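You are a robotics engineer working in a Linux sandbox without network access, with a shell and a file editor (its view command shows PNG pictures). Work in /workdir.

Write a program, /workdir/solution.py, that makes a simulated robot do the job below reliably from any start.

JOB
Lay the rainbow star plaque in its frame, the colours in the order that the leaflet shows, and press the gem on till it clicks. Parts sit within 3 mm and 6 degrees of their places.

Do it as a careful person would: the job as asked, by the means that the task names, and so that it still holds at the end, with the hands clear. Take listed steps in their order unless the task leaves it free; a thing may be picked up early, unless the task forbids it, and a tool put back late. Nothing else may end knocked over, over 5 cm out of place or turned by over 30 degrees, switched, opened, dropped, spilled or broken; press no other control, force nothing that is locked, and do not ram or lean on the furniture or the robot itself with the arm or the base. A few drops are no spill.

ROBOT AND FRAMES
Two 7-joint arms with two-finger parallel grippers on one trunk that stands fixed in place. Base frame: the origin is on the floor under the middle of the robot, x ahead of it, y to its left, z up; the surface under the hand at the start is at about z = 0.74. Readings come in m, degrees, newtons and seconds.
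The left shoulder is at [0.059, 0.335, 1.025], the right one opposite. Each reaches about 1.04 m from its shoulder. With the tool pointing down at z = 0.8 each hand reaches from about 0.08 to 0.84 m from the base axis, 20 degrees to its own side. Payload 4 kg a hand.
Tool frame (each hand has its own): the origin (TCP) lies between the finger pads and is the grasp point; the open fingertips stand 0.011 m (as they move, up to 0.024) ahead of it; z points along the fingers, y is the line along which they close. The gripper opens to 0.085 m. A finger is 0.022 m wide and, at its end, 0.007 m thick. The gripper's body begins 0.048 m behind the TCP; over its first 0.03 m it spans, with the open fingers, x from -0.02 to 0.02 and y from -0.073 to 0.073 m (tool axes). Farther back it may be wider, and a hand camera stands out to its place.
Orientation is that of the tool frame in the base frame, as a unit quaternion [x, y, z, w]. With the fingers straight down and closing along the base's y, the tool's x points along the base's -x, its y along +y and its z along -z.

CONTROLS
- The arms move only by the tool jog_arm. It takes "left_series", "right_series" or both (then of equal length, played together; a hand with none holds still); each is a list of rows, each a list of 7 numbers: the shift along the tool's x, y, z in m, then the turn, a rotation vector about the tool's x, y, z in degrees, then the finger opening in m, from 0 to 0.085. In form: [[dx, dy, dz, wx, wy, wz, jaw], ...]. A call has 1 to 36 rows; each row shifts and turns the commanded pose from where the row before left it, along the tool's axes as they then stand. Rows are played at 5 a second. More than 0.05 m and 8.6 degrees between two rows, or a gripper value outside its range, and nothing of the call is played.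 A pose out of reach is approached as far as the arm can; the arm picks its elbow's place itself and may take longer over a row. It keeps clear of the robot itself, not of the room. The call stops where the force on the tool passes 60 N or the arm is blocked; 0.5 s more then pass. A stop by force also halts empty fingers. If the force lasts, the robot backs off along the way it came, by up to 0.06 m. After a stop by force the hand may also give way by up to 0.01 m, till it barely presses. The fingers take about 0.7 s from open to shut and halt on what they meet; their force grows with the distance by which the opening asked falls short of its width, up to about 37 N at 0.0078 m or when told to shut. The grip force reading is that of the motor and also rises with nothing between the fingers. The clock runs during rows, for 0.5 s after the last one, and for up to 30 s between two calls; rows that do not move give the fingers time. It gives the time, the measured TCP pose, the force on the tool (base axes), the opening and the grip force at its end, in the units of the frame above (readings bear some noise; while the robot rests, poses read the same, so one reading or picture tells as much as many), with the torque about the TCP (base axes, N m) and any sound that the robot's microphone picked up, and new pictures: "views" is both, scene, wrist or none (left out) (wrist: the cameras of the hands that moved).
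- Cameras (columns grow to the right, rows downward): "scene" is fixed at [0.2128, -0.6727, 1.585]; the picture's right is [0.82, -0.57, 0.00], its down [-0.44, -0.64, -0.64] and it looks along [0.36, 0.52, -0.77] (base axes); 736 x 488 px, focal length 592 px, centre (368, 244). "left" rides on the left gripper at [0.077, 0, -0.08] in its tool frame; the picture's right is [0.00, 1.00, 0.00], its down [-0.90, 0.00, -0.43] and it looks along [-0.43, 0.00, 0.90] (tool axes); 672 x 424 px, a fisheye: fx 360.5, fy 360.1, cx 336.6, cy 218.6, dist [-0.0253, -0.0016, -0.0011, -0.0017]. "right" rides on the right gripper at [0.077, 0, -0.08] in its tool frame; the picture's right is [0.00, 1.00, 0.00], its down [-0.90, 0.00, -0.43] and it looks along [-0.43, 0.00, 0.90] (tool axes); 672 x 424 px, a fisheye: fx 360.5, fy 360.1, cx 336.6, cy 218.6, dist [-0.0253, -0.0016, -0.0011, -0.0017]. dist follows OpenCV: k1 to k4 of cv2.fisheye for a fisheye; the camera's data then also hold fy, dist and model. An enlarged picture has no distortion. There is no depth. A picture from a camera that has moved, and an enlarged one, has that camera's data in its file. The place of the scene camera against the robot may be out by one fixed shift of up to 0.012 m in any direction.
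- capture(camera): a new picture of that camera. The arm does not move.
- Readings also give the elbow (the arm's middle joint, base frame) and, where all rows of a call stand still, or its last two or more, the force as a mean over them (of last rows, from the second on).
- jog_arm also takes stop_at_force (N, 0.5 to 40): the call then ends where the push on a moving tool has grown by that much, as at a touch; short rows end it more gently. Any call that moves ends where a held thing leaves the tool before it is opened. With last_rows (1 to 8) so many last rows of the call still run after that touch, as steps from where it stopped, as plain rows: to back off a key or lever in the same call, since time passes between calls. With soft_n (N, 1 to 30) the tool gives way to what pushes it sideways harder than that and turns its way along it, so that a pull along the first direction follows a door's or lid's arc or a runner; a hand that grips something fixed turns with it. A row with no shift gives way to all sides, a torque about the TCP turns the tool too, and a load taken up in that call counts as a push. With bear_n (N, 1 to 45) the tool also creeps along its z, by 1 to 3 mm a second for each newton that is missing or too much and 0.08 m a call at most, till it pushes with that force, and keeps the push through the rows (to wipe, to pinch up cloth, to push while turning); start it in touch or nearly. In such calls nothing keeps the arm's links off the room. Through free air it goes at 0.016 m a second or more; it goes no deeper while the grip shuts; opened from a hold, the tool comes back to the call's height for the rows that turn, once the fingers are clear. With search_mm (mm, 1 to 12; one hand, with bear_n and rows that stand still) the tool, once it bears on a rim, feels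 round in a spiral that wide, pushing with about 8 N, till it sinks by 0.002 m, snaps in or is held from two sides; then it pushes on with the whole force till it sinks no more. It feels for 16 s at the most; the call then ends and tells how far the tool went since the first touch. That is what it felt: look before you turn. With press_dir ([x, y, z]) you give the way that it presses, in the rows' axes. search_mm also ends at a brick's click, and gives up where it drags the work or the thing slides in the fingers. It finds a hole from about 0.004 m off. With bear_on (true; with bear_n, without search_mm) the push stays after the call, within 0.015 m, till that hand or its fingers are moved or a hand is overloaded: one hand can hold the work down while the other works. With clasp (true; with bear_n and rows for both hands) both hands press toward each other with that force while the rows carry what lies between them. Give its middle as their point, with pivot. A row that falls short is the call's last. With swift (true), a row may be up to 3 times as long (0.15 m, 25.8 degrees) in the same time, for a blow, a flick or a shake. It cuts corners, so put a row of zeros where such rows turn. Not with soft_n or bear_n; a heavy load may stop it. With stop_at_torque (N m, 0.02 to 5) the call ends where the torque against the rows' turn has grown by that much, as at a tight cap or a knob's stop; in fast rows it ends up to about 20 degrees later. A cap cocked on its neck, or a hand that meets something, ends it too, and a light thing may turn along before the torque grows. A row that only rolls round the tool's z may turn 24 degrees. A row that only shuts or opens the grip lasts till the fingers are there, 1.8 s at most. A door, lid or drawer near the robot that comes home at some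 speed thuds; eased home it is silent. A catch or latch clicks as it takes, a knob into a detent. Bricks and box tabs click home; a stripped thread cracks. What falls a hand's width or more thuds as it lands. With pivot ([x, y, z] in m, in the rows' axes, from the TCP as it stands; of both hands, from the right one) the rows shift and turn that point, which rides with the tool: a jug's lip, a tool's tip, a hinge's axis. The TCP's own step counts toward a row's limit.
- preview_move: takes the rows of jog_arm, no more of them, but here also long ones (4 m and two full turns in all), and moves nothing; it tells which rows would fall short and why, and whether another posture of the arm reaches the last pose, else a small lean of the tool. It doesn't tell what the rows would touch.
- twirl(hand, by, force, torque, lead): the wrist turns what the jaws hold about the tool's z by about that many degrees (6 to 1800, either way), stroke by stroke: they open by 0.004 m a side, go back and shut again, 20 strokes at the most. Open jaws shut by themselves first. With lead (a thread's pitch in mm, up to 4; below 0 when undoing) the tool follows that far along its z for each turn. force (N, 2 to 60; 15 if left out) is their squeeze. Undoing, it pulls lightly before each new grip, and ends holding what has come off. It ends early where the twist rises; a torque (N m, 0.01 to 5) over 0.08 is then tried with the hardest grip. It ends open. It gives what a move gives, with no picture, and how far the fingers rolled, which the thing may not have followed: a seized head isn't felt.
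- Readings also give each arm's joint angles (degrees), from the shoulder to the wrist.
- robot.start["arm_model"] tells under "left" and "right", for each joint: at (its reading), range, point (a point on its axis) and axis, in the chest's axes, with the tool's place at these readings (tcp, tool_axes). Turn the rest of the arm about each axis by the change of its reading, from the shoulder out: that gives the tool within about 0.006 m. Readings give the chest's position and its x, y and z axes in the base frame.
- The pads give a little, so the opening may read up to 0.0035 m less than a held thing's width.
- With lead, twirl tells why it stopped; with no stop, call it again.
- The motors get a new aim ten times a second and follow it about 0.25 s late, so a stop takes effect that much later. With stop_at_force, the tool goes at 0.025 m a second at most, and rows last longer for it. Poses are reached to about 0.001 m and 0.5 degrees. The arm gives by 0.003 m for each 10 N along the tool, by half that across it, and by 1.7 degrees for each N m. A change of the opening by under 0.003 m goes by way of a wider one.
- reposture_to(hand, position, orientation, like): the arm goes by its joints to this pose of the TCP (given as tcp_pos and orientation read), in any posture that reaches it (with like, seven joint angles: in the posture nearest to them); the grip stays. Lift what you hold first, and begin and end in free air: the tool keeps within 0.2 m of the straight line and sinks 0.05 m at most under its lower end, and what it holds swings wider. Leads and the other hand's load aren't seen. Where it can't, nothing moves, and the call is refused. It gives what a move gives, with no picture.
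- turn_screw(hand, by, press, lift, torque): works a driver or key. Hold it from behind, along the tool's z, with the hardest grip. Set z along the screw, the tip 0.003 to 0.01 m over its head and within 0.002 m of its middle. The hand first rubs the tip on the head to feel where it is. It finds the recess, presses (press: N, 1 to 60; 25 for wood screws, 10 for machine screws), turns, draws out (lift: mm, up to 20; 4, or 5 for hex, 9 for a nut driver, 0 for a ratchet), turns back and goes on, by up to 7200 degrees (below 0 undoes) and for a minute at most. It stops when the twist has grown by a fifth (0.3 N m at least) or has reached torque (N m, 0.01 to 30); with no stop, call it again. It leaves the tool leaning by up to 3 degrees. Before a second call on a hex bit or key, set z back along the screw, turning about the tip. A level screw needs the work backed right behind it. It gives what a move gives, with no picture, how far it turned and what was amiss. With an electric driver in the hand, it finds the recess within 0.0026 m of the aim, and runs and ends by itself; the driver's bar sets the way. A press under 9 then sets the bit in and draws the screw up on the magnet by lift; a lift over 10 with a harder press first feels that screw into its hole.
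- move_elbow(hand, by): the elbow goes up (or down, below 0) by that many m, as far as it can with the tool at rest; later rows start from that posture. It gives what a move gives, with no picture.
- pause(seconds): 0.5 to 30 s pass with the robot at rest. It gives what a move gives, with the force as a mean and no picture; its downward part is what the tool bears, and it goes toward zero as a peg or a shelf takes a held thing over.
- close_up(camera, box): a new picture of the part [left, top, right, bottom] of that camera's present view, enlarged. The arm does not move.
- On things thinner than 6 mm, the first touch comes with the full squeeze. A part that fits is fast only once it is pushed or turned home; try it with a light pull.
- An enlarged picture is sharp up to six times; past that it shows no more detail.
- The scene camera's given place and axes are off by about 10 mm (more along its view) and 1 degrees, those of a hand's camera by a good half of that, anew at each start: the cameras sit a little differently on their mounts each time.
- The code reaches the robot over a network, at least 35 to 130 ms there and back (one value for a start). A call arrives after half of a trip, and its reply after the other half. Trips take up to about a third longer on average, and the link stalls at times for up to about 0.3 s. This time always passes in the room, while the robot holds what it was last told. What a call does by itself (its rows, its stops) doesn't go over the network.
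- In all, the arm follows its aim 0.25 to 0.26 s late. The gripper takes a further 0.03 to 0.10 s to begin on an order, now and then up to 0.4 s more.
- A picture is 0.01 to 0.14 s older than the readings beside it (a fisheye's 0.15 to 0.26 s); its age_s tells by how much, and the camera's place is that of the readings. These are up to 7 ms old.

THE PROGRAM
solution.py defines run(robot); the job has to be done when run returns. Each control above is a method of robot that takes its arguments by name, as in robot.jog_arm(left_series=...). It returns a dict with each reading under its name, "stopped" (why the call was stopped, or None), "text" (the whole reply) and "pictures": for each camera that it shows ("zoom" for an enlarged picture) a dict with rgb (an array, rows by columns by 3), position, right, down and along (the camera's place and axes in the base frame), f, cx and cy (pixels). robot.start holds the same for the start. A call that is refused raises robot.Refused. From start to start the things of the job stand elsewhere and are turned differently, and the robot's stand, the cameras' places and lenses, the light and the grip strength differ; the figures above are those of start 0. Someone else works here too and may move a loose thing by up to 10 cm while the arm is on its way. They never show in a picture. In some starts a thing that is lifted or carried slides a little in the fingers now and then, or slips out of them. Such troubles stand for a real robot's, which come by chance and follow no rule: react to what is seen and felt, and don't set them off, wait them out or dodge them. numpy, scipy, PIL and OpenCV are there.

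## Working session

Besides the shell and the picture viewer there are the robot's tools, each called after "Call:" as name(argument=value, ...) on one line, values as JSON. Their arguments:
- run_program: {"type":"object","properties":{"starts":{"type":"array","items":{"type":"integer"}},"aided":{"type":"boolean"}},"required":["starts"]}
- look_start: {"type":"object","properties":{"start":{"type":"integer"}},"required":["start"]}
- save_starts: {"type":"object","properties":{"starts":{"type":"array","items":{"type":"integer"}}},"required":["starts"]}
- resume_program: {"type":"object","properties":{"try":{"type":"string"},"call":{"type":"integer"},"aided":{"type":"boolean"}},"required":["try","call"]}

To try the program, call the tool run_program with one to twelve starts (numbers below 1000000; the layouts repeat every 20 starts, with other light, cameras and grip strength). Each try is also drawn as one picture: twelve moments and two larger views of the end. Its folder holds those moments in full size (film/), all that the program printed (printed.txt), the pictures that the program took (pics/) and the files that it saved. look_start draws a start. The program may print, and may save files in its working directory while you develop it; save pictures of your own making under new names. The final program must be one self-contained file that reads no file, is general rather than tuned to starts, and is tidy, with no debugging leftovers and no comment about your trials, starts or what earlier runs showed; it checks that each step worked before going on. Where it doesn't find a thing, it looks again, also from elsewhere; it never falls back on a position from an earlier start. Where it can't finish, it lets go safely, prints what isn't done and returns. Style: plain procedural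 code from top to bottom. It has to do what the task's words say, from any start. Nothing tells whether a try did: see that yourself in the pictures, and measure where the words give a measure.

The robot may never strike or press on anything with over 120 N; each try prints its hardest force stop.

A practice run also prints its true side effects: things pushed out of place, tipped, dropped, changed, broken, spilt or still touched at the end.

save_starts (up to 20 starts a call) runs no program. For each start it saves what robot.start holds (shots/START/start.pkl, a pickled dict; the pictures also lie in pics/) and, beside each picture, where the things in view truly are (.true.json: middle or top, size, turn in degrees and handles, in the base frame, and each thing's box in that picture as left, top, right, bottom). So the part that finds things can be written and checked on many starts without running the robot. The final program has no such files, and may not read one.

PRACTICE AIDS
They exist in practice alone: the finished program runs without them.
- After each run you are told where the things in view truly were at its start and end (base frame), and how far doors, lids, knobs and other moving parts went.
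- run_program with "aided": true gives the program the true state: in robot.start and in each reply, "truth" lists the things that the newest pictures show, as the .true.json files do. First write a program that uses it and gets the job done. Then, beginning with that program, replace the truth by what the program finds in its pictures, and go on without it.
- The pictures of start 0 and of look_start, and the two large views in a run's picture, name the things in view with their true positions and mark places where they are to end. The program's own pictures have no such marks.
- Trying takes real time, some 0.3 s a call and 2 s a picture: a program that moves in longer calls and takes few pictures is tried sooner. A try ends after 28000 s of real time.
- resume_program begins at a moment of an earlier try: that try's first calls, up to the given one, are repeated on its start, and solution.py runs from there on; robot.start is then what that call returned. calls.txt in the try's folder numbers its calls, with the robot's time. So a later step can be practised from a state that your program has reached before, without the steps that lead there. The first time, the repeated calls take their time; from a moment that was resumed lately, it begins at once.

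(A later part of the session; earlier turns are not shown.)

Call:
run_program(starts=[200,201,202,203,204,205,206,207,208,209,210,211])

```text
start 200: the program ran to its end; ended at 590 s after 200 calls; force stops 0; side effects: none; picture: runs/029_start200/film.png
truly, at the start (base frame, m): plaque frame middle [0.614, -0.08, 0.759], turned -90.0 degrees; low diamond tile middle [0.378, 0.112, 0.746], turned 109.0 degrees; tall diamond tile middle [0.634, 0.116, 0.75], turned 165.0 degrees; low diamond tile middle [0.371, 0.211, 0.746], turned 114.0 degrees; tall diamond tile middle [0.414, -0.237, 0.75], turned -107.0 degrees; low diamond tile middle [0.5, 0.09, 0.746], turned -125.0 degrees; tall diamond tile middle [0.387, 0.037, 0.75], turned 6.0 degrees; low diamond tile middle [0.453, -0.148, 0.746], turned 112.0 degrees; tall diamond tile middle [0.755, -0.374, 0.75], turned 51.0 degrees; low diamond tile middle [0.514, -0.246, 0.746], turned -28.0 degrees; tall diamond tile middle [0.531, 0.193, 0.75], turned 6.0 degrees; low diamond tile middle [0.538, -0.339, 0.746], turned 30.0 degrees; tall diamond tile middle [0.699, -0.282, 0.75], turned -33.0 degrees; centre gem middle [0.453, -0.439, 0.748], turned -142.0 degrees; faceted bead middle [0.509, 0.324, 0.76], turned -90.0 degrees; large bead middle [0.559, 0.324, 0.763], turned -90.0 degrees
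truly, at the end (base frame, m): plaque frame middle [0.615, -0.082, 0.759], turned -90.0 degrees; low diamond tile middle [0.563, -0.052, 0.756], turned 60.0 degrees; tall diamond tile middle [0.651, -0.082, 0.76], turned -180.0 degrees; low diamond tile middle [0.615, -0.021, 0.756], turned 0.0 degrees; tall diamond tile middle [0.633, -0.112, 0.76], turned -60.0 degrees; low diamond tile middle [0.615, -0.142, 0.756], turned -180.0 degrees; tall diamond tile middle [0.597, -0.113, 0.76], turned -120.0 degrees; low diamond tile middle [0.667, -0.051, 0.756], turned 120.0 degrees; tall diamond tile middle [0.579, -0.082, 0.76], turned -180.0 degrees; low diamond tile middle [0.667, -0.112, 0.756], turned -120.0 degrees; tall diamond tile middle [0.597, -0.051, 0.76], turned -60.0 degrees; low diamond tile middle [0.563, -0.112, 0.756], turned 120.0 degrees; tall diamond tile middle [0.633, -0.051, 0.76], turned -121.0 degrees; centre gem middle [0.615, -0.082, 0.779], turned -145.0 degrees; faceted bead middle [0.509, 0.324, 0.76], turned -90.0 degrees; spacer bead middle [0.559, 0.376, 0.758], turned -90.0 degrees
Done: all twelve tiles lie in the frame and the gem has clicked on.

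start 201: the program ran to its end; ended at 644 s after 211 calls; force stops 0; side effects: none; picture: runs/029_start201/film.png
truly, at the start (base frame, m): plaque frame middle [0.674, -0.04, 0.759], turned 83.0 degrees; low diamond tile middle [0.478, 0.204, 0.746], turned 129.0 degrees; tall diamond tile middle [0.712, 0.161, 0.75], turned 90.0 degrees; low diamond tile middle [0.489, -0.067, 0.746], turned 38.0 degrees; tall diamond tile middle [0.633, -0.286, 0.75], turned -141.0 degrees; low diamond tile middle [0.492, 0.028, 0.746], turned -74.0 degrees; tall diamond tile middle [0.592, 0.223, 0.75], turned 15.0 degrees; low diamond tile middle [0.518, -0.233, 0.746], turned 84.0 degrees; tall diamond tile middle [0.735, -0.262, 0.75], turned 123.0 degrees; low diamond tile middle [0.645, -0.208, 0.746], turned -13.0 degrees; tall diamond tile middle [0.752, 0.249, 0.75], turned -130.0 degrees; low diamond tile middle [0.506, -0.381, 0.746], turned -171.0 degrees; tall diamond tile middle [0.482, -0.152, 0.75], turned -7.0 degrees; centre gem middle [0.578, -0.401, 0.748], turned -64.0 degrees; faceted bead middle [0.559, 0.374, 0.76], turned -90.0 degrees; large bead middle [0.609, 0.374, 0.763], turned -90.0 degrees
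truly, at the end (base frame, m): plaque frame middle [0.672, -0.044, 0.759], turned 84.0 degrees; low diamond tile middle [0.623, -0.008, 0.756], turned 53.0 degrees; tall diamond tile middle [0.707, -0.048, 0.76], turned 173.0 degrees; low diamond tile middle [0.72, -0.08, 0.756], turned 54.0 degrees; tall diamond tile middle [0.686, -0.077, 0.76], turned -66.0 degrees; low diamond tile middle [0.665, -0.104, 0.756], turned -6.0 degrees; tall diamond tile middle [0.65, -0.073, 0.76], turned 54.0 degrees; low diamond tile middle [0.616, -0.068, 0.756], turned 114.0 degrees; tall diamond tile middle [0.636, -0.04, 0.76], turned 173.0 degrees; low diamond tile middle [0.727, -0.02, 0.756], turned -66.0 degrees; tall diamond tile middle [0.657, -0.011, 0.76], turned -66.0 degrees; low diamond tile middle [0.678, 0.016, 0.756], turned 174.0 degrees; tall diamond tile middle [0.693, -0.016, 0.76], turned 54.0 degrees; centre gem middle [0.672, -0.044, 0.779], turned -70.0 degrees; faceted bead middle [0.559, 0.374, 0.76], turned -90.0 degrees; thumb nut middle [0.534, -0.465, 0.745], turned -90.0 degrees
A step has to be begun again: the fingers didn't close on the part
Done: all twelve tiles lie in the frame and the gem has clicked on.

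start 202: the program ran to its end; ended at 573 s after 193 calls; force stops 0; side effects: none; picture: runs/029_start202/film.png
truly, at the start (base frame, m): plaque frame middle [0.629, -0.036, 0.759], turned -98.0 degrees; low diamond tile middle [0.399, 0.088, 0.746], turned 139.0 degrees; tall diamond tile middle [0.611, 0.164, 0.75], turned -102.0 degrees; low diamond tile middle [0.681, 0.154, 0.746], turned -91.0 degrees; tall diamond tile middle [0.523, -0.289, 0.75], turned -92.0 degrees; low diamond tile middle [0.355, 0.169, 0.746], turned 179.0 degrees; tall diamond tile middle [0.521, 0.19, 0.75], turned -26.0 degrees; low diamond tile middle [0.39, -0.038, 0.746], turned 73.0 degrees; tall diamond tile middle [0.715, -0.335, 0.75], turned 125.0 degrees; low diamond tile middle [0.468, -0.186, 0.746], turned -136.0 degrees; tall diamond tile middle [0.621, 0.298, 0.75], turned -41.0 degrees; low diamond tile middle [0.629, -0.343, 0.746], turned 127.0 degrees; tall diamond tile middle [0.481, -0.079, 0.75], turned -153.0 degrees; centre gem middle [0.469, 0.084, 0.748], turned 172.0 degrees; faceted bead middle [0.509, 0.374, 0.76], turned -90.0 degrees; large bead middle [0.559, 0.374, 0.763], turned -90.0 degrees
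truly, at the end (base frame, m): plaque frame middle [0.629, -0.033, 0.759], turned -98.0 degrees; low diamond tile middle [0.573, -0.056, 0.756], turned 112.0 degrees; tall diamond tile middle [0.664, -0.038, 0.76], turned -8.0 degrees; low diamond tile middle [0.685, -0.01, 0.756], turned -68.0 degrees; tall diamond tile middle [0.642, -0.067, 0.76], turned -68.0 degrees; low diamond tile middle [0.637, 0.027, 0.756], turned 172.0 degrees; tall diamond tile middle [0.606, -0.061, 0.76], turned 52.0 degrees; low diamond tile middle [0.62, -0.093, 0.756], turned -8.0 degrees; tall diamond tile middle [0.593, -0.028, 0.76], turned 172.0 degrees; low diamond tile middle [0.676, -0.07, 0.756], turned -128.0 degrees; tall diamond tile middle [0.615, 0.001, 0.76], turned -68.0 degrees; low diamond tile middle [0.581, 0.004, 0.756], turned -128.0 degrees; tall diamond tile middle [0.651, -0.005, 0.76], turned -127.0 degrees; centre gem middle [0.629, -0.033, 0.779], turned 170.0 degrees; faceted bead middle [0.509, 0.374, 0.76], turned -90.0 degrees; round bead middle [0.509, 0.426, 0.76], turned -90.0 degrees
Done: all twelve tiles lie in the frame and the gem has clicked on.

start 203: the program ran to its end; ended at 559 s after 194 calls; force stops 0; side effects: none; picture: runs/029_start203/film.png
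truly, at the start (base frame, m): plaque frame middle [0.614, 0.07, 0.759], turned -90.0 degrees; low diamond tile middle [0.44, 0.111, 0.746], turned -90.0 degrees; tall diamond tile middle [0.538, 0.235, 0.75], turned -130.0 degrees; low diamond tile middle [0.65, 0.271, 0.746], turned -22.0 degrees; tall diamond tile middle [0.433, 0.004, 0.75], turned -171.0 degrees; low diamond tile middle [0.329, 0.168, 0.746], turned -64.0 degrees; tall diamond tile middle [0.513, 0.345, 0.75], turned 118.0 degrees; low diamond tile middle [0.641, -0.071, 0.746], turned 8.0 degrees; tall diamond tile middle [0.694, -0.155, 0.75], turned -101.0 degrees; low diamond tile middle [0.439, -0.08, 0.746], turned -143.0 degrees; tall diamond tile middle [0.657, 0.394, 0.75], turned 13.0 degrees; low diamond tile middle [0.63, -0.244, 0.746], turned -85.0 degrees; tall diamond tile middle [0.469, -0.183, 0.75], turned -175.0 degrees; centre gem middle [0.63, 0.207, 0.748], turned 68.0 degrees; faceted bead middle [0.509, 0.474, 0.76], turned -90.0 degrees; large bead middle [0.559, 0.474, 0.763], turned -90.0 degrees
truly, at the end (base frame, m): plaque frame middle [0.615, 0.077, 0.759], turned -90.0 degrees; low diamond tile middle [0.667, 0.047, 0.756], turned -120.0 degrees; tall diamond tile middle [0.65, 0.077, 0.76], turned 180.0 degrees; low diamond tile middle [0.614, 0.017, 0.756], turned -1.0 degrees; tall diamond tile middle [0.632, 0.046, 0.76], turned -61.0 degrees; low diamond tile middle [0.562, 0.107, 0.756], turned -120.0 degrees; tall diamond tile middle [0.596, 0.046, 0.76], turned 60.0 degrees; low diamond tile middle [0.667, 0.107, 0.756], turned -60.0 degrees; tall diamond tile middle [0.579, 0.077, 0.76], turned 0.0 degrees; low diamond tile middle [0.562, 0.047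, 0.756], turned -60.0 degrees; tall diamond tile middle [0.597, 0.108, 0.76], turned -60.0 degrees; low diamond tile middle [0.615, 0.137, 0.756], turned 0.0 degrees; tall diamond tile middle [0.632, 0.108, 0.76], turned -120.0 degrees; centre gem middle [0.615, 0.077, 0.779], turned 74.0 degrees; thumb nut middle [0.484, -0.365, 0.745], turned -90.0 degrees; faceted bead middle [0.509, 0.474, 0.76], turned -90.0 degrees
Done: all twelve tiles lie in the frame and the gem has clicked on.

start 204: the program ran to its end; ended at 584 s after 194 calls; force stops 0; side effects: none; picture: runs/029_start204/film.png
truly, at the start (base frame, m): plaque frame middle [0.622, -0.106, 0.759], turned -96.0 degrees; low diamond tile middle [0.444, 0.004, 0.746], turned -174.0 degrees; tall diamond tile middle [0.427, -0.107, 0.75], turned -57.0 degrees; low diamond tile middle [0.617, 0.045, 0.746], turned -90.0 degrees; tall diamond tile middle [0.692, -0.37, 0.75], turned 47.0 degrees; low diamond tile middle [0.56, 0.054, 0.746], turned 93.0 degrees; tall diamond tile middle [0.533, 0.165, 0.75], turned 12.0 degrees; low diamond tile middle [0.578, -0.27, 0.746], turned 72.0 degrees; tall diamond tile middle [0.492, -0.288, 0.75], turned 12.0 degrees; low diamond tile middle [0.656, -0.257, 0.746], turned 3.0 degrees; tall diamond tile middle [0.636, 0.207, 0.75], turned 11.0 degrees; low diamond tile middle [0.498, -0.362, 0.746], turned 162.0 degrees; tall diamond tile middle [0.331, -0.277, 0.75], turned 156.0 degrees; centre gem middle [0.374, -0.196, 0.748], turned 130.0 degrees; letter k block middle [0.584, -0.455, 0.753], turned -90.0 degrees; faceted bead middle [0.509, 0.324, 0.76], turned -90.0 degrees
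truly, at the end (base frame, m): plaque frame middle [0.624, -0.108, 0.759], turned -96.0 degrees; low diamond tile middle [0.575, -0.073, 0.756], turned -126.0 degrees; tall diamond tile middle [0.66, -0.112, 0.76], turned -6.0 degrees; low diamond tile middle [0.68, -0.083, 0.756], turned -66.0 degrees; tall diamond tile middle [0.639, -0.141, 0.76], turned 114.0 degrees; low diamond tile middle [0.673, -0.144, 0.756], turned 54.0 degrees; tall diamond tile middle [0.603, -0.137, 0.76], turned -126.0 degrees; low diamond tile middle [0.569, -0.133, 0.756], turned 114.0 degrees; tall diamond tile middle [0.589, -0.104, 0.76], turned -6.0 degrees; low diamond tile middle [0.618, -0.168, 0.756], turned -6.0 degrees; tall diamond tile middle [0.61, -0.076, 0.76], turned -66.0 degrees; low diamond tile middle [0.631, -0.048, 0.756], turned 174.0 degrees; tall diamond tile middle [0.645, -0.08, 0.76], turned 55.0 degrees; centre gem middle [0.624, -0.108, 0.779], turned 124.0 degrees; thumb nut middle [0.484, -0.515, 0.745], turned -90.0 degrees; letter k block middle [0.584, -0.455, 0.753], turned -90.0 degrees
Done: all twelve tiles lie in the frame and the gem has clicked on.

start 205: the program ran to its end; ended at 688 s after 222 calls; force stops 0; side effects: none; picture: runs/029_start205/film.png
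truly, at the start (base frame, m): plaque frame middle [0.664, -0.08, 0.759], turned -90.0 degrees; low diamond tile middle [0.524, -0.043, 0.746], turned 101.0 degrees; tall diamond tile middle [0.712, 0.081, 0.75], turned 98.0 degrees; low diamond tile middle [0.516, 0.096, 0.746], turned -137.0 degrees; tall diamond tile middle [0.428, -0.019, 0.75], turned 19.0 degrees; low diamond tile middle [0.395, 0.109, 0.746], turned 154.0 degrees; tall diamond tile middle [0.626, 0.219, 0.75], turned -103.0 degrees; low diamond tile middle [0.606, -0.323, 0.746], turned 168.0 degrees; tall diamond tile middle [0.779, -0.345, 0.75], turned -93.0 degrees; low diamond tile middle [0.616, 0.07, 0.746], turned 164.0 degrees; tall diamond tile middle [0.711, 0.197, 0.75], turned -3.0 degrees; low diamond tile middle [0.695, -0.244, 0.746], turned 14.0 degrees; tall diamond tile middle [0.521, -0.26, 0.75], turned 170.0 degrees; centre gem middle [0.511, -0.134, 0.748], turned -140.0 degrees; faceted bead middle [0.559, 0.324, 0.76], turned -90.0 degrees; large bead middle [0.609, 0.324, 0.763], turned -90.0 degrees
truly, at the end (base frame, m): plaque frame middle [0.665, -0.081, 0.759], turned -89.0 degrees; low diamond tile middle [0.717, -0.05, 0.756], turned 121.0 degrees; tall diamond tile middle [0.7, -0.08, 0.76], turned 0.0 degrees; low diamond tile middle [0.613, -0.112, 0.756], turned 121.0 degrees; tall diamond tile middle [0.682, -0.111, 0.76], turned -60.0 degrees; low diamond tile middle [0.664, -0.02, 0.756], turned -180.0 degrees; tall diamond tile middle [0.648, -0.112, 0.76], turned -119.0 degrees; low diamond tile middle [0.612, -0.051, 0.756], turned -119.0 degrees; tall diamond tile middle [0.629, -0.081, 0.76], turned 1.0 degrees; low diamond tile middle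 [0.717, -0.11, 0.756], turned 61.0 degrees; tall diamond tile middle [0.646, -0.05, 0.76], turned -60.0 degrees; low diamond tile middle [0.666, -0.141, 0.756], turned 1.0 degrees; tall diamond tile middle [0.682, -0.05, 0.76], turned 60.0 degrees; centre gem middle [0.665, -0.081, 0.779], turned -143.0 degrees; thumb nut middle [0.534, -0.515, 0.745], turned -90.0 degrees; end knob middle [0.554, 0.555, 0.747], turned -90.0 degrees
A step has to be begun again: the right hand didn't get there: stopped in row 16 (right hand): the held thing left the tool; the commanded pose is now the measured one
Done: all twelve tiles lie in the frame and the gem has clicked on.

start 206: the program ran to its end; ended at 882 s after 260 calls; force stops 0; side effects: none; picture: runs/029_start206/film.png
truly, at the start (base frame, m): plaque frame middle [0.614, -0.03, 0.759], turned -90.0 degrees; low diamond tile middle [0.505, 0.109, 0.746], turned -18.0 degrees; tall diamond tile middle [0.364, 0.149, 0.75], turned -107.0 degrees; low diamond tile middle [0.734, 0.292, 0.746], turned 81.0 degrees; tall diamond tile middle [0.53, -0.178, 0.75], turned -116.0 degrees; low diamond tile middle [0.468, 0.274, 0.746], turned 90.0 degrees; tall diamond tile middle [0.643, 0.131, 0.75], turned 89.0 degrees; low diamond tile middle [0.491, -0.041, 0.746], turned 79.0 degrees; tall diamond tile middle [0.787, -0.311, 0.75], turned -130.0 degrees; low diamond tile middle [0.379, -0.156, 0.746], turned 74.0 degrees; tall diamond tile middle [0.654, 0.243, 0.75], turned -68.0 degrees; low diamond tile middle [0.644, -0.313, 0.746], turned 26.0 degrees; tall diamond tile middle [0.525, -0.366, 0.75], turned -75.0 degrees; centre gem middle [0.401, -0.063, 0.748], turned 68.0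 degrees; letter k block middle [0.584, -0.405, 0.753], turned -90.0 degrees; letter t block middle [0.664, -0.405, 0.753], turned -86.0 degrees
truly, at the end (base frame, m): plaque frame middle [0.617, -0.029, 0.759], turned -91.0 degrees; low diamond tile middle [0.669, -0.06, 0.756], turned -121.0 degrees; tall diamond tile middle [0.653, -0.029, 0.76], turned 179.0 degrees; low diamond tile middle [0.618, 0.031, 0.756], turned 179.0 degrees; tall diamond tile middle [0.635, -0.06, 0.76], turned -61.0 degrees; low diamond tile middle [0.566, 0.002, 0.756], turned 59.0 degrees; tall diamond tile middle [0.599, -0.06, 0.76], turned 59.0 degrees; low diamond tile middle [0.67, 0.0, 0.756], turned 119.0 degrees; tall diamond tile middle [0.581, -0.028, 0.76], turned 0.0 degrees; low diamond tile middle [0.616, -0.089, 0.756], turned -1.0 degrees; tall diamond tile middle [0.6, 0.003, 0.76], turned -61.0 degrees; low diamond tile middle [0.565, -0.058, 0.756], turned 119.0 degrees; tall diamond tile middle [0.635, 0.002, 0.76], turned -121.0 degrees; centre gem middle [0.617, -0.029, 0.779], turned 62.0 degrees; faceted bead middle [0.509, 0.374, 0.76], turned -90.0 degrees; round bead middle [0.509, 0.426, 0.76], turned -90.0 degrees
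A step has to be begun again: the fingers didn't close on the part
A step has to be begun again: the green tile doesn't seem to sit well
A step has to be begun again: no green part is to be seen
Done: all twelve tiles lie in the frame and the gem has clicked on.

start 207: the program ran to its end; ended at 619 s after 209 calls; force stops 0; side effects: none; picture: runs/029_start207/film.png
truly, at the start (base frame, m): plaque frame middle [0.664, -0.13, 0.759], turned -90.0 degrees; low diamond tile middle [0.61, 0.025, 0.746], turned -93.0 degrees; tall diamond tile middle [0.36, -0.064, 0.75], turned -127.0 degrees; low diamond tile middle [0.742, 0.01, 0.746], turned -169.0 degrees; tall diamond tile middle [0.607, -0.351, 0.75], turned 80.0 degrees; low diamond tile middle [0.545, 0.128, 0.746], turned 145.0 degrees; tall diamond tile middle [0.706, 0.093, 0.75], turned -65.0 degrees; low diamond tile middle [0.456, -0.166, 0.746], turned -60.0 degrees; tall diamond tile middle [0.516, -0.403, 0.75], turned 164.0 degrees; low diamond tile middle [0.704, -0.296, 0.746], turned 161.0 degrees; tall diamond tile middle [0.804, 0.196, 0.75], turned 136.0 degrees; low diamond tile middle [0.783, -0.381, 0.746], turned 29.0 degrees; tall diamond tile middle [0.532, -0.251, 0.75], turned -96.0 degrees; centre gem middle [0.547, -0.114, 0.748], turned 109.0 degrees; faceted bead middle [0.559, 0.274, 0.76], turned -90.0 degrees; large bead middle [0.609, 0.274, 0.763], turned -90.0 degrees
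truly, at the end (base frame, m): plaque frame middle [0.667, -0.129, 0.759], turned -88.0 degrees; low diamond tile middle [0.72, -0.157, 0.756], turned -118.0 degrees; tall diamond tile middle [0.703, -0.127, 0.76], turned -179.0 degrees; low diamond tile middle [0.718, -0.097, 0.756], turned 122.0 degrees; tall diamond tile middle [0.686, -0.159, 0.76], turned 122.0 degrees; low diamond tile middle [0.665, -0.068, 0.756], turned -178.0 degrees; tall diamond tile middle [0.65, -0.16, 0.76], turned -119.0 degrees; low diamond tile middle [0.615, -0.16, 0.756], turned -58.0 degrees; tall diamond tile middle [0.631, -0.13, 0.76], turned -179.0 degrees; low diamond tile middle [0.669, -0.189, 0.756], turned -178.0 degrees; tall diamond tile middle [0.648, -0.099, 0.76], turned 122.0 degrees; low diamond tile middle [0.614, -0.1, 0.756], turned 62.0 degrees; tall diamond tile middle [0.684, -0.097, 0.76], turned -119.0 degrees; centre gem middle [0.667, -0.129, 0.779], turned 101.0 degrees; round bead middle [0.559, 0.326, 0.76], turned -90.0 degrees; end knob middle [0.554, 0.445, 0.747], turned -90.0 degrees
A step has to be begun again: the right hand didn't get there: stopped in row 7 (right hand): the held thing left the tool; the commanded pose is now the measured one
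Done: all twelve tiles lie in the frame and the gem has clicked on.

start 208: the program ran to its end; ended at 627 s after 210 calls; force stops 0; side effects: none; picture: runs/029_start208/film.png
truly, at the start (base frame, m): plaque frame middle [0.694, 0.097, 0.759], turned -98.0 degrees; low diamond tile middle [0.444, 0.166, 0.746], turned -14.0 degrees; tall diamond tile middle [0.485, 0.264, 0.75], turned -86.0 degrees; low diamond tile middle [0.443, 0.062, 0.746], turned 99.0 degrees; tall diamond tile middle [0.565, -0.225, 0.75], turned -37.0 degrees; low diamond tile middle [0.59, 0.365, 0.746], turned -91.0 degrees; tall diamond tile middle [0.609, 0.26, 0.75], turned -145.0 degrees; low diamond tile middle [0.702, -0.098, 0.746], turned 97.0 degrees; tall diamond tile middle [0.858, -0.252, 0.75], turned 179.0 degrees; low diamond tile middle [0.389, -0.008, 0.746], turned 178.0 degrees; tall diamond tile middle [0.744, 0.334, 0.75], turned -115.0 degrees; low diamond tile middle [0.772, -0.176, 0.746], turned -68.0 degrees; tall diamond tile middle [0.555, -0.047, 0.75], turned -99.0 degrees; centre gem middle [0.515, 0.136, 0.748], turned -93.0 degrees; faceted bead middle [0.559, 0.474, 0.76], turned -90.0 degrees; thumb nut middle [0.534, -0.365, 0.745], turned -90.0 degrees
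truly, at the end (base frame, m): plaque frame middle [0.694, 0.094, 0.759], turned -97.0 degrees; low diamond tile middle [0.638, 0.071, 0.756], turned -67.0 degrees; tall diamond tile middle [0.73, 0.09, 0.76], turned -7.0 degrees; low diamond tile middle [0.742, 0.057, 0.756], turned 53.0 degrees; tall diamond tile middle [0.708, 0.061, 0.76], turned -67.0 degrees; low diamond tile middle [0.646, 0.131, 0.756], turned -127.0 degrees; tall diamond tile middle [0.673, 0.066, 0.76], turned -128.0 degrees; low diamond tile middle [0.75, 0.117, 0.756], turned 113.0 degrees; tall diamond tile middle [0.658, 0.099, 0.76], turned -8.0 degrees; low diamond tile middle [0.702, 0.154, 0.756], turned 173.0 degrees; tall diamond tile middle [0.68, 0.127, 0.76], turned -68.0 degrees; low diamond tile middle [0.686, 0.034, 0.756], turned -7.0 degrees; tall diamond tile middle [0.715, 0.122, 0.76], turned -129.0 degrees; centre gem middle [0.694, 0.094, 0.779], turned -106.0 degrees; thumb nut middle [0.534, -0.365, 0.745], turned -90.0 degrees; faceted bead middle [0.559, 0.474, 0.76], turned -90.0 degrees
Done: all twelve tiles lie in the frame and the gem has clicked on.

start 209: the program ran to its end; ended at 614 s after 204 calls; force stops 0; side effects: none; picture: runs/029_start209/film.png
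truly, at the start (base frame, m): plaque frame middle [0.715, 0.05, 0.759], turned -67.0 degrees; low diamond tile middle [0.488, 0.145, 0.746], turned 172.0 degrees; tall diamond tile middle [0.618, 0.257, 0.75], turned -119.0 degrees; low diamond tile middle [0.718, 0.24, 0.746], turned -113.0 degrees; tall diamond tile middle [0.494, -0.008, 0.75], turned -40.0 degrees; low diamond tile middle [0.491, 0.214, 0.746], turned -4.0 degrees; tall diamond tile middle [0.887, 0.27, 0.75], turned 22.0 degrees; low diamond tile middle [0.521, -0.186, 0.746], turned -177.0 degrees; tall diamond tile middle [0.432, -0.118, 0.75], turned 169.0 degrees; low diamond tile middle [0.673, -0.204, 0.746], turned 10.0 degrees; tall diamond tile middle [0.804, 0.341, 0.75], turned -5.0 degrees; low diamond tile middle [0.505, -0.279, 0.746], turned 114.0 degrees; tall diamond tile middle [0.714, -0.111, 0.75], turned -10.0 degrees; centre gem middle [0.52, 0.065, 0.748], turned 20.0 degrees; letter k block middle [0.684, -0.355, 0.753], turned -90.0 degrees; thumb nut middle [0.584, -0.415, 0.745], turned -90.0 degrees
truly, at the end (base frame, m): plaque frame middle [0.694, 0.052, 0.759], turned -66.0 degrees; low diamond tile middle [0.754, 0.046, 0.756], turned -96.0 degrees; tall diamond tile middle [0.727, 0.067, 0.76], turned -156.0 degrees; low diamond tile middle [0.73, 0.101, 0.756], turned 144.0 degrees; tall diamond tile middle [0.723, 0.031, 0.76], turned -36.0 degrees; low diamond tile middle [0.659, 0.003, 0.756], turned -36.0 degrees; tall diamond tile middle [0.691, 0.016, 0.76], turned 84.0 degrees; low diamond tile middle [0.634, 0.058, 0.756], turned 84.0 degrees; tall diamond tile middle [0.661, 0.037, 0.76], turned -156.0 degrees; low diamond tile middle [0.719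, -0.003, 0.756], turned 24.0 degrees; tall diamond tile middle [0.665, 0.073, 0.76], turned -36.0 degrees; low diamond tile middle [0.67, 0.107, 0.756], turned -156.0 degrees; tall diamond tile middle [0.698, 0.087, 0.76], turned 84.0 degrees; centre gem middle [0.694, 0.052, 0.779], turned 37.0 degrees; thumb nut middle [0.584, -0.415, 0.745], turned -90.0 degrees; faceted bead middle [0.609, 0.424, 0.76], turned -90.0 degrees
Done: all twelve tiles lie in the frame and the gem has clicked on.

start 210: the program ran to its end; ended at 602 s after 198 calls; force stops 0; side effects: none; picture: runs/029_start210/film.png
truly, at the start (base frame, m): plaque frame middle [0.661, 0.017, 0.759], turned -93.0 degrees; low diamond tile middle [0.505, 0.299, 0.746], turned -23.0 degrees; tall diamond tile middle [0.839, 0.238, 0.75], turned 32.0 degrees; low diamond tile middle [0.499, 0.174, 0.746], turned 20.0 degrees; tall diamond tile middle [0.49, -0.204, 0.75], turned -100.0 degrees; low diamond tile middle [0.683, 0.188, 0.746], turned -162.0 degrees; tall diamond tile middle [0.706, 0.286, 0.75], turned -12.0 degrees; low diamond tile middle [0.474, -0.021, 0.746], turned -55.0 degrees; tall diamond tile middle [0.583, -0.282, 0.75], turned -135.0 degrees; low diamond tile middle [0.732, -0.151, 0.746], turned -93.0 degrees; tall diamond tile middle [0.483, 0.071, 0.75], turned -48.0 degrees; low diamond tile middle [0.631, -0.179, 0.746], turned -143.0 degrees; tall diamond tile middle [0.481, -0.329, 0.75], turned -127.0 degrees; centre gem middle [0.607, 0.194, 0.748], turned 135.0 degrees; faceted bead middle [0.559, 0.424, 0.76], turned -90.0 degrees; large bead middle [0.609, 0.424, 0.763], turned -90.0 degrees
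truly, at the end (base frame, m): plaque frame middle [0.658, 0.019, 0.759], turned -93.0 degrees; low diamond tile middle [0.661, 0.08, 0.756], turned -3.0 degrees; tall diamond tile middle [0.693, 0.017, 0.76], turned -3.0 degrees; low diamond tile middle [0.607, 0.052, 0.756], turned 57.0 degrees; tall diamond tile middle [0.675, -0.013, 0.76], turned -62.0 degrees; low diamond tile middle [0.712, 0.047, 0.756], turned 117.0 degrees; tall diamond tile middle [0.639, -0.011, 0.76], turned -123.0 degrees; low diamond tile middle [0.655, -0.041, 0.756], turned -3.0 degrees; tall diamond tile middle [0.622, 0.021, 0.76], turned 177.0 degrees; low diamond tile middle [0.709, -0.013, 0.756], turned -123.0 degrees; tall diamond tile middle [0.641, 0.051, 0.76], turned -63.0 degrees; low diamond tile middle [0.604, -0.009, 0.756], turned -63.0 degrees; tall diamond tile middle [0.678, 0.05, 0.76], turned -123.0 degrees; centre gem middle [0.658, 0.019, 0.779], turned 136.0 degrees; faceted bead middle [0.559, 0.424, 0.76], turned -90.0 degrees; thumb nut middle [0.534, -0.415, 0.745], turned -90.0 degrees
Done: all twelve tiles lie in the frame and the gem has clicked on.

start 211: the program ran to its end; ended at 625 s after 205 calls; force stops 0; side effects: none; picture: runs/029_start211/film.png
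truly, at the start (base frame, m): plaque frame middle [0.614, -0.03, 0.759], turned -90.0 degrees; low diamond tile middle [0.773, 0.233, 0.746], turned 23.0 degrees; tall diamond tile middle [0.508, 0.145, 0.75], turned -167.0 degrees; low diamond tile middle [0.645, 0.125, 0.746], turned 97.0 degrees; tall diamond tile middle [0.466, -0.291, 0.75], turned 18.0 degrees; low diamond tile middle [0.609, 0.237, 0.746], turned 94.0 degrees; tall diamond tile middle [0.376, -0.067, 0.75], turned -139.0 degrees; low diamond tile middle [0.386, -0.196, 0.746], turned 59.0 degrees; tall diamond tile middle [0.793, -0.365, 0.75], turned 47.0 degrees; low diamond tile middle [0.48, -0.038, 0.746], turned 136.0 degrees; tall diamond tile middle [0.786, 0.311, 0.75], turned 2.0 degrees; low diamond tile middle [0.674, -0.312, 0.746], turned 55.0 degrees; tall diamond tile middle [0.531, -0.176, 0.75], turned -17.0 degrees; centre gem middle [0.414, 0.064, 0.748], turned 73.0 degrees; letter k block middle [0.584, -0.405, 0.753], turned -90.0 degrees; thumb nut middle [0.484, -0.465, 0.745], turned -90.0 degrees
truly, at the end (base frame, m): plaque frame middle [0.617, -0.032, 0.759], turned -92.0 degrees; low diamond tile middle [0.619, 0.028, 0.756], turned -2.0 degrees; tall diamond tile middle [0.652, -0.034, 0.76], turned 178.0 degrees; low diamond tile middle [0.668, -0.065, 0.756], turned 58.0 degrees; tall diamond tile middle [0.634, -0.065, 0.76], turned -62.0 degrees; low diamond tile middle [0.615, -0.093, 0.756], turned -2.0 degrees; tall diamond tile middle [0.598, -0.062, 0.76], turned -122.0 degrees; low diamond tile middle [0.563, -0.061, 0.756], turned 118.0 degrees; tall diamond tile middle [0.581, -0.031, 0.76], turned 178.0 degrees; low diamond tile middle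 [0.67, -0.004, 0.756], turned 118.0 degrees; tall diamond tile middle [0.6, -0.001, 0.76], turned -62.0 degrees; low diamond tile middle [0.566, 0.0, 0.756], turned 58.0 degrees; tall diamond tile middle [0.636, -0.002, 0.76], turned 58.0 degrees; centre gem middle [0.617, -0.032, 0.779], turned 71.0 degrees; faceted bead middle [0.509, 0.374, 0.76], turned -90.0 degrees; round bead middle [0.509, 0.426, 0.76], turned -90.0 degrees
A step has to be begun again: the fingers didn't close on the part
Done: all twelve tiles lie in the frame and the gem has clicked on.
```

```bash
cd /workdir && wc -l solution.py && md5sum solution.py && grep -n "#D\|debug\|truth\|open(" solution.py | head; ls runs | tail -15; ls runs/029_start206
```

```text
1595 solution.py
9c4e0e39ccdea7622cb3f8015a81a5dc  solution.py
028_start44
028_start46
028_start48
029_start200
029_start201
029_start202
029_start203
029_start204
029_start205
029_start206
029_start207
029_start208
029_start209
029_start210
029_start211
calls.txt
film
film.png
pics
printed.txt
solution.py
```

View /workdir/runs/029_start206/film.png

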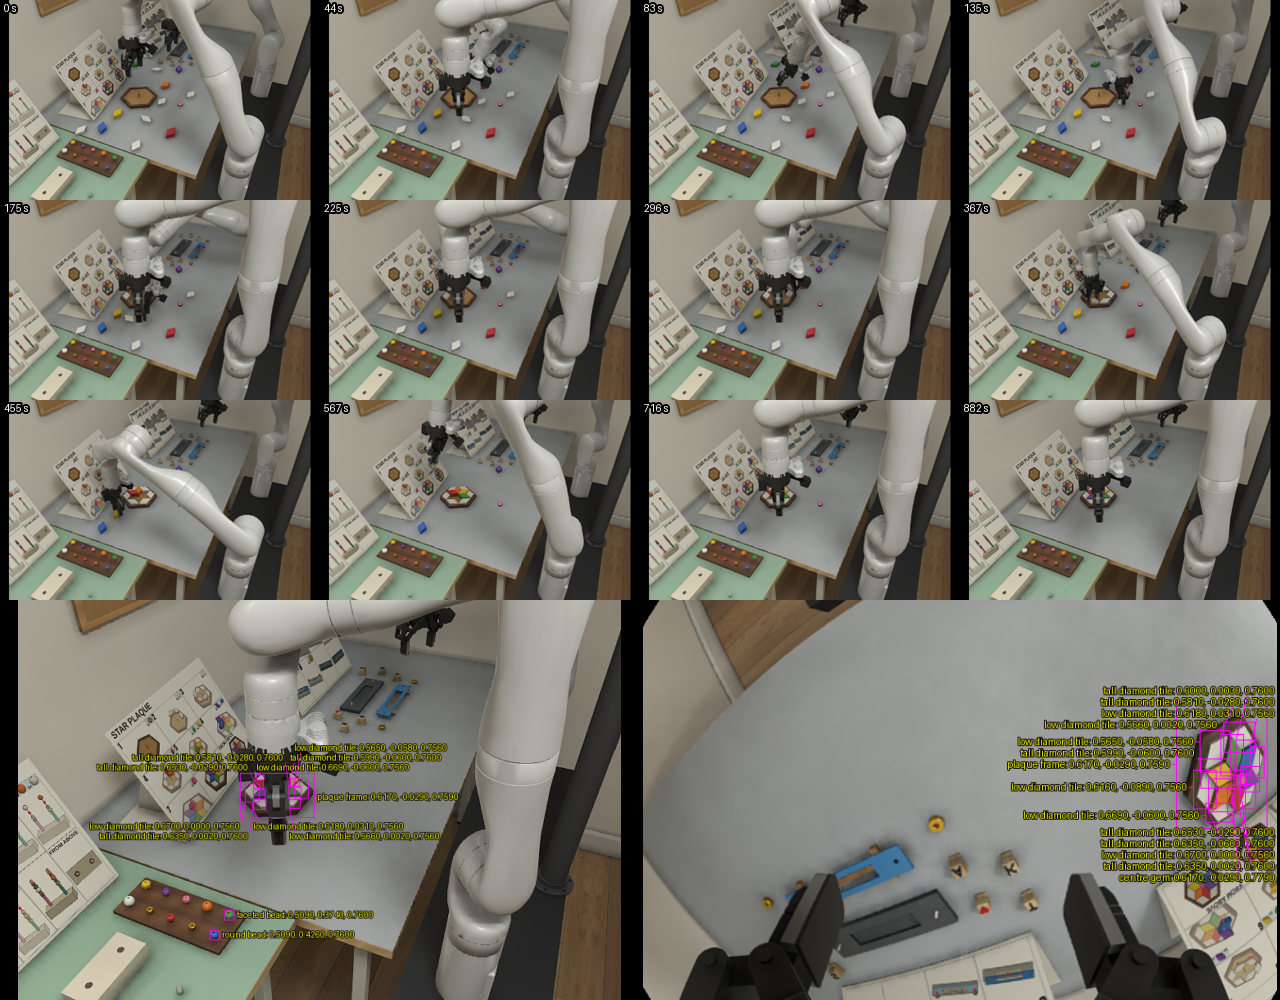

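```bash
cd /workdir && cat runs/029_start206/printed.txt; cmp solution.py runs/029_start206/solution.py && echo same; ls runs/029_start206/film; ls runs/029_start206/pics | wc -l
```

```text
A step has to be begun again: the fingers didn't close on the part
A step has to be begun again: the green tile doesn't seem to sit well
A step has to be begun again: no green part is to be seen
Done: all twelve tiles lie in the frame and the gem has clicked on.
same
00_0s.png
01_44s.png
02_83s.png
03_135s.png
04_175s.png
05_225s.png
06_296s.png
07_367s.png
08_455s.png
09_567s.png
10_716s.png
11_882s.png
192
```

```bash
cd /workdir && ls runs/029_start206/pics | grep png | tr '\n' ' '; echo; wc -l runs/029_start206/calls.txt; sed -n 1,5p runs/029_start206/calls.txt | cut -c1-250; grep -n "sit well" -B40 -A12 solution.py | sed -n 1,140p
```

```text
000_left.png 000_right.png 000_scene.png 004_left.png 005_left.png 009_right.png 011_right.png 012_right.png 014_right.png 015_right.png 017_right.png 018_right.png 024_left.png 026_left.png 027_left.png 029_left.png 030_left.png 032_left.png 039_left.png 048_left.png 053_right.png 059_right.png 063_right.png 064_right.png 066_right.png 072_right.png 080_right.png 082_right.png 088_right.png 096_right.png 097_right.png 103_right.png 111_right.png 114_left.png 120_left.png 128_left.png 129_left.png 135_left.png 143_left.png 144_left.png 150_left.png 156_left.png 158_left.png 163_left.png 170_left.png 171_left.png 177_left.png 183_left.png 187_right.png 192_right.png 199_right.png 201_right.png 204_right.png 205_right.png 207_right.png 208_right.png 212_left.png 213_left.png 217_right.png 218_right.png 219_right.png 220_right.png 222_right.png 223_right.png 224_right.png 225_right.png 226_right.png 227_right.png 228_right.png 230_right.png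 231_right.png 232_right.png 235_left.png 236_left.png 237_left.png 239_left.png 242_right.png 243_right.png 244_right.png 245_right.png 249_left.png 250_left.png 253_right.png 254_right.png 256_right.png 260_right.png 263_left.png 268_left.png 275_left.png 278_right.png 283_right.png 290_right.png 291_right.png 292_right.png 297_right.png 302_right.png 
260 runs/029_start206/calls.txt
1 3.0 s reposture_to
2 5.1 s reposture_to
3 7.8 s jog_arm
4 10.4 s jog_arm
5 13.2 s jog_arm
1406-    if kind == "pink" and slant(kind, axes[2, 2]) < 20:
1407-        if job.clicked and gap(place, job.frame) < 0.004:
1408-            job.slots[-1].actual = job.slots[-1].place
1409-            return False
1410-        if abs(place[2] - TABLE) < 0.004 and gap(place, job.frame) > FRAME_OUTER + 0.025:
1411-            note_parts(job, [SimpleNamespace(kind=kind, place=np.r_[place[:2], TABLE, 0], score=0)])
1412-            return False
1413-    if kind != "pink" and slant(kind, axes[2, 2]) < 5 and gap(place, job.frame) < FRAME_INNER:
1414-        if track_frame(job, views[-1]) and any(seat(job, slot, place) for slot in job.slots if slot.kind == kind):
1415-            return False
1416-    plan = plan_lift(job, kind, middle, axes)
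1417-    if plan is None:
1418-        raise Mishap(f"the fingers can't get at the stray {kind} part")
1419-    travel(job, plan.arm, raised(plan.pick, HOVER), jaw=plan.jaw)
1420-    grasp(job, plan, kind, middle, axes)
1421-    put_aside(job, plan.arm)
1422-    return True
1423-
1424-
1425-def view_frame(job):
1426-    """A view of the frame from above, with its place and the parts round it brought up to date."""
1427-    for _ in range(3):
1428-        arm, before = nearest_arm(job, job.frame), job.frame
1429-        for view in look_at(job, arm, np.r_[job.frame[:2], RIM], [(np.clip(swing_of(arm, arm.pose), 20, 100), -18)]):
1430-            if not track_frame(job, view):
1431-                seek_frame(job)
1432-            elif gap(before, job.frame) < 0.004:
1433-                note_parts(job, find_parts(view, job.frame, job.leaflets))
1434-                return view
1435-    raise Mishap("the frame can't be looked over")
1436-
1437-
1438-def take_out_stray(job, view):
1439-    """Take one part off the frame that a view shows lying on it out of place. False if there is none."""
1440-    strays = [(kind, spot) for kind in HEIGHT if kind == "white" or not bodies_of(job, kind)
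1441-              for spot in stray_spots(job, view, kind) if gap(spot, job.frame) < FRAME_OUTER + 0.04]
1442-    return any(rescue(job, kind, spot) for kind, spot in strays)
1443-
1444-
1445-def tidy_frame(job):
1446:    """Look the frame over till it holds nothing but tiles that sit well."""
1447-    for _ in range(4):
1448-        view = view_frame(job)
1449-        if not take_out_stray(job, view):
1450-            seated = [inspect(job, view, slot) for slot in job.slots[:-1] if slot.actual is not None]
1451-            if all(seated) or not take_out_stray(job, view):
1452-                return
1453-
1454-
1455-def pin_pose(job, arm):
1456-    """The pose, leaning back toward the shoulder, in which the fingers hold the frame's pin above the tiles."""
1457-    level = max([TABLE + 0.018] + [corners[..., 2].max() for corners in seated_bodies(job, job.frame)])
1458-    grip = SimpleNamespace(angle=0, tilt=20, shift=0.005, height=0.0055, width=PIN_WIDTH)
--
1516-        forget(job, part)
1517-        if not rescue(job, kind, part.place[:3] + [0, 0, HEIGHT[kind] / 2]):
1518-            return
1519-
1520-
1521-def free_hand(job):
1522-    """Set down whatever the working hand holds, look at the spot, and take the hand away."""
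1523-    arm = next((arm for arm in job.arms if arm.load), job.busy)
1524-    if arm and arm.load:
1525-        try:
1526-            hoist(job, arm)
1527-            put_aside(job, arm)
1528-        finally:
1529-            park(job)
1530-    elif arm:
1531-        set_jaw(job, arm, opening(arm) + LET_GO_GAP)
1532-        above = raised(arm.pose, max(0, TABLE + 0.16 - arm.pose[2]))
1533-        play(job, arm, path(arm, [above]) + [above] * 2, look=True)
1534-        note_parts(job, find_parts(arm.view, job.frame, job.leaflets))
1535-        park(job)
1536-
1537-
1538-# ---------------------------------------------------------------- the job
1539-
1540-def fill_slot(job, slot):
1541-    """Fetch a part and lay it in its slot, or set it where it is easier to take if no grip suits both places."""
1542-    slot.tries, job.clicked = slot.tries + 1, False
1543-    if too_far(job, slot):
1544-        draw_frame_near(job)
1545-        return
1546-    if slot.tries > (1 if slot.kind == "pink" else 3):
1547-        lay_flat(job, slot.kind)
1548-    plan = pick_up(job, choose_part(job, slot.kind), slot)
1549-    if plan.put is None:
1550-        put_aside(job, plan.arm)
1551-    elif slot.kind == "pink":
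1552-        press_gem(job, plan.arm, slot, plan.put[3])
1553-    else:
1554-        insert_tile(job, plan.arm, slot, plan.put[3])
1555-        if not (track_frame(job, plan.arm.view) and inspect(job, plan.arm.view, slot)):
1556:            raise Mishap(f"the {slot.kind} tile doesn't seem to sit well")
1557-
1558-
1559-def empty_slots(job):
1560-    return [slot for slot in job.slots if slot.actual is None]
1561-
1562-
1563-def run(robot):
1564-    job = SimpleNamespace(robot=robot, arms=[make_arm(hand, robot.start) for hand in SIDE], busy=None,
1565-                          frame=np.array([0, 0, TABLE, 0.0]), parts=[], slots=[], leaflets=[], balked=[],
1566-                          clicked=False, scenery=map_grid(MAP_STEP, TABLE)[..., 2], bare=None)
1567-    mishaps, troubled = 0, False
1568-    while mishaps < MOST_MISHAPS and (empty_slots(job) or not job.slots):
```

```bash
cd /workdir && cat > /tmp/mont.py <<'E'
import sys
from PIL import Image, ImageDraw
d=sys.argv[1]; names=sys.argv[3:]
W,H=448,283
cols=3
rows=(len(names)+cols-1)//cols
im=Image.new("RGB",(W*cols,H*rows))
for i,n in enumerate(names):
    p=Image.open(f"{d}/pics/{n}.png").convert("RGB").resize((W,H))
    ImageDraw.Draw(p).text((4,4),n,fill=(255,255,0))
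    im.paste(p,((i%cols)*W,(i//cols)*H))
im.save(sys.argv[2])
E
python3 /tmp/mont.py runs/029_start206 /tmp/m206.png 199_right 201_right 204_right 205_right 207_right 208_right 212_left 213_left 217_right 249_left 253_right 302_right; sed -n 1563,1600p solution.py; sed -n 170,230p runs/029_start206/calls.txt | tr '\n' ';'
```

```text
def run(robot):
    job = SimpleNamespace(robot=robot, arms=[make_arm(hand, robot.start) for hand in SIDE], busy=None,
                          frame=np.array([0, 0, TABLE, 0.0]), parts=[], slots=[], leaflets=[], balked=[],
                          clicked=False, scenery=map_grid(MAP_STEP, TABLE)[..., 2], bare=None)
    mishaps, troubled = 0, False
    while mishaps < MOST_MISHAPS and (empty_slots(job) or not job.slots):
        try:
            if troubled:
                free_hand(job)
            if not job.slots:
                get_bearings(job)
            elif troubled or len(empty_slots(job)) == 1:
                tidy_frame(job)
            slot, troubled = next(iter(empty_slots(job)), None), False
            if slot is None or slot.tries == MOST_TRIES:
                break
            fill_slot(job, slot)
        except (Mishap, robot.Refused) as mishap:
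            print(f"A step has to be begun again: {mishap}")
            mishaps, troubled = mishaps + 1, True
    try:
        if troubled:
            free_hand(job)
        park(job)
    except (Mishap, robot.Refused) as mishap:
        print(f"The hand couldn't be taken clear: {mishap}")
    if not job.slots:
        print("Not done: the frame or the leaflet wasn't found, and nothing was laid.")
    elif empty_slots(job):
        missing = ", ".join("gem" if slot.kind == "pink" else slot.kind + " tile" for slot in empty_slots(job))
        print(f"Not done: still missing from the frame are {missing}.")
    else:
        print("Done: all twelve tiles lie in the frame and the gem has clicked on.")
170 537.2 s jog_arm;171 541.9 s jog_arm;172 546.6 s jog_arm;173 558.4 s jog_arm;174 559.9 s jog_arm;175 561.8 s reposture_to;176 564.5 s jog_arm;177 567.0 s jog_arm;178 569.8 s jog_arm;179 570.8 s reposture_to;180 573.4 s jog_arm;181 575.9 s jog_arm;182 595.1 s jog_arm;183 599.8 s jog_arm;184 604.5 s jog_arm;185 608.4 s jog_arm;186 613.1 s jog_arm;187 617.8 s jog_arm;188 623.9 s jog_arm;189 628.6 s jog_arm;190 633.3 s jog_arm;191 638.8 s jog_arm;192 643.5 s jog_arm;193 648.1 s jog_arm;194 655.2 s jog_arm;195 656.1 s reposture_to;196 659.8 s jog_arm;197 663.2 s jog_arm;198 667.5 s jog_arm;199 671.8 s jog_arm;200 673.9 s jog_arm;201 675.1 s reposture_to;202 678.8 s jog_arm;203 682.2 s jog_arm;204 686.5 s jog_arm;205 690.8 s jog_arm;206 716.0 s jog_arm;207 717.1 s reposture_to;208 719.8 s jog_arm;209 722.2 s jog_arm;210 725.1 s jog_arm;211 726.0 s reposture_to;212 728.7 s jog_arm;213 731.2 s jog_arm;214 749.0 s jog_arm;215 750.3 s jog_arm;216 757.1 s jog_arm;217 758.0 s reposture_to;218 762.1 s jog_arm;219 769.5 s jog_arm;220 770.4 s reposture_to;221 774.5 s jog_arm;222 779.4 s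 jog_arm;223 781.8 s jog_arm;224 783.2 s jog_arm;225 785.1 s jog_arm;226 788.2 s jog_arm;227 791.7 s jog_arm;228 797.3 s jog_arm;229 798.8 s jog_arm;230 800.0 s jog_arm;
```

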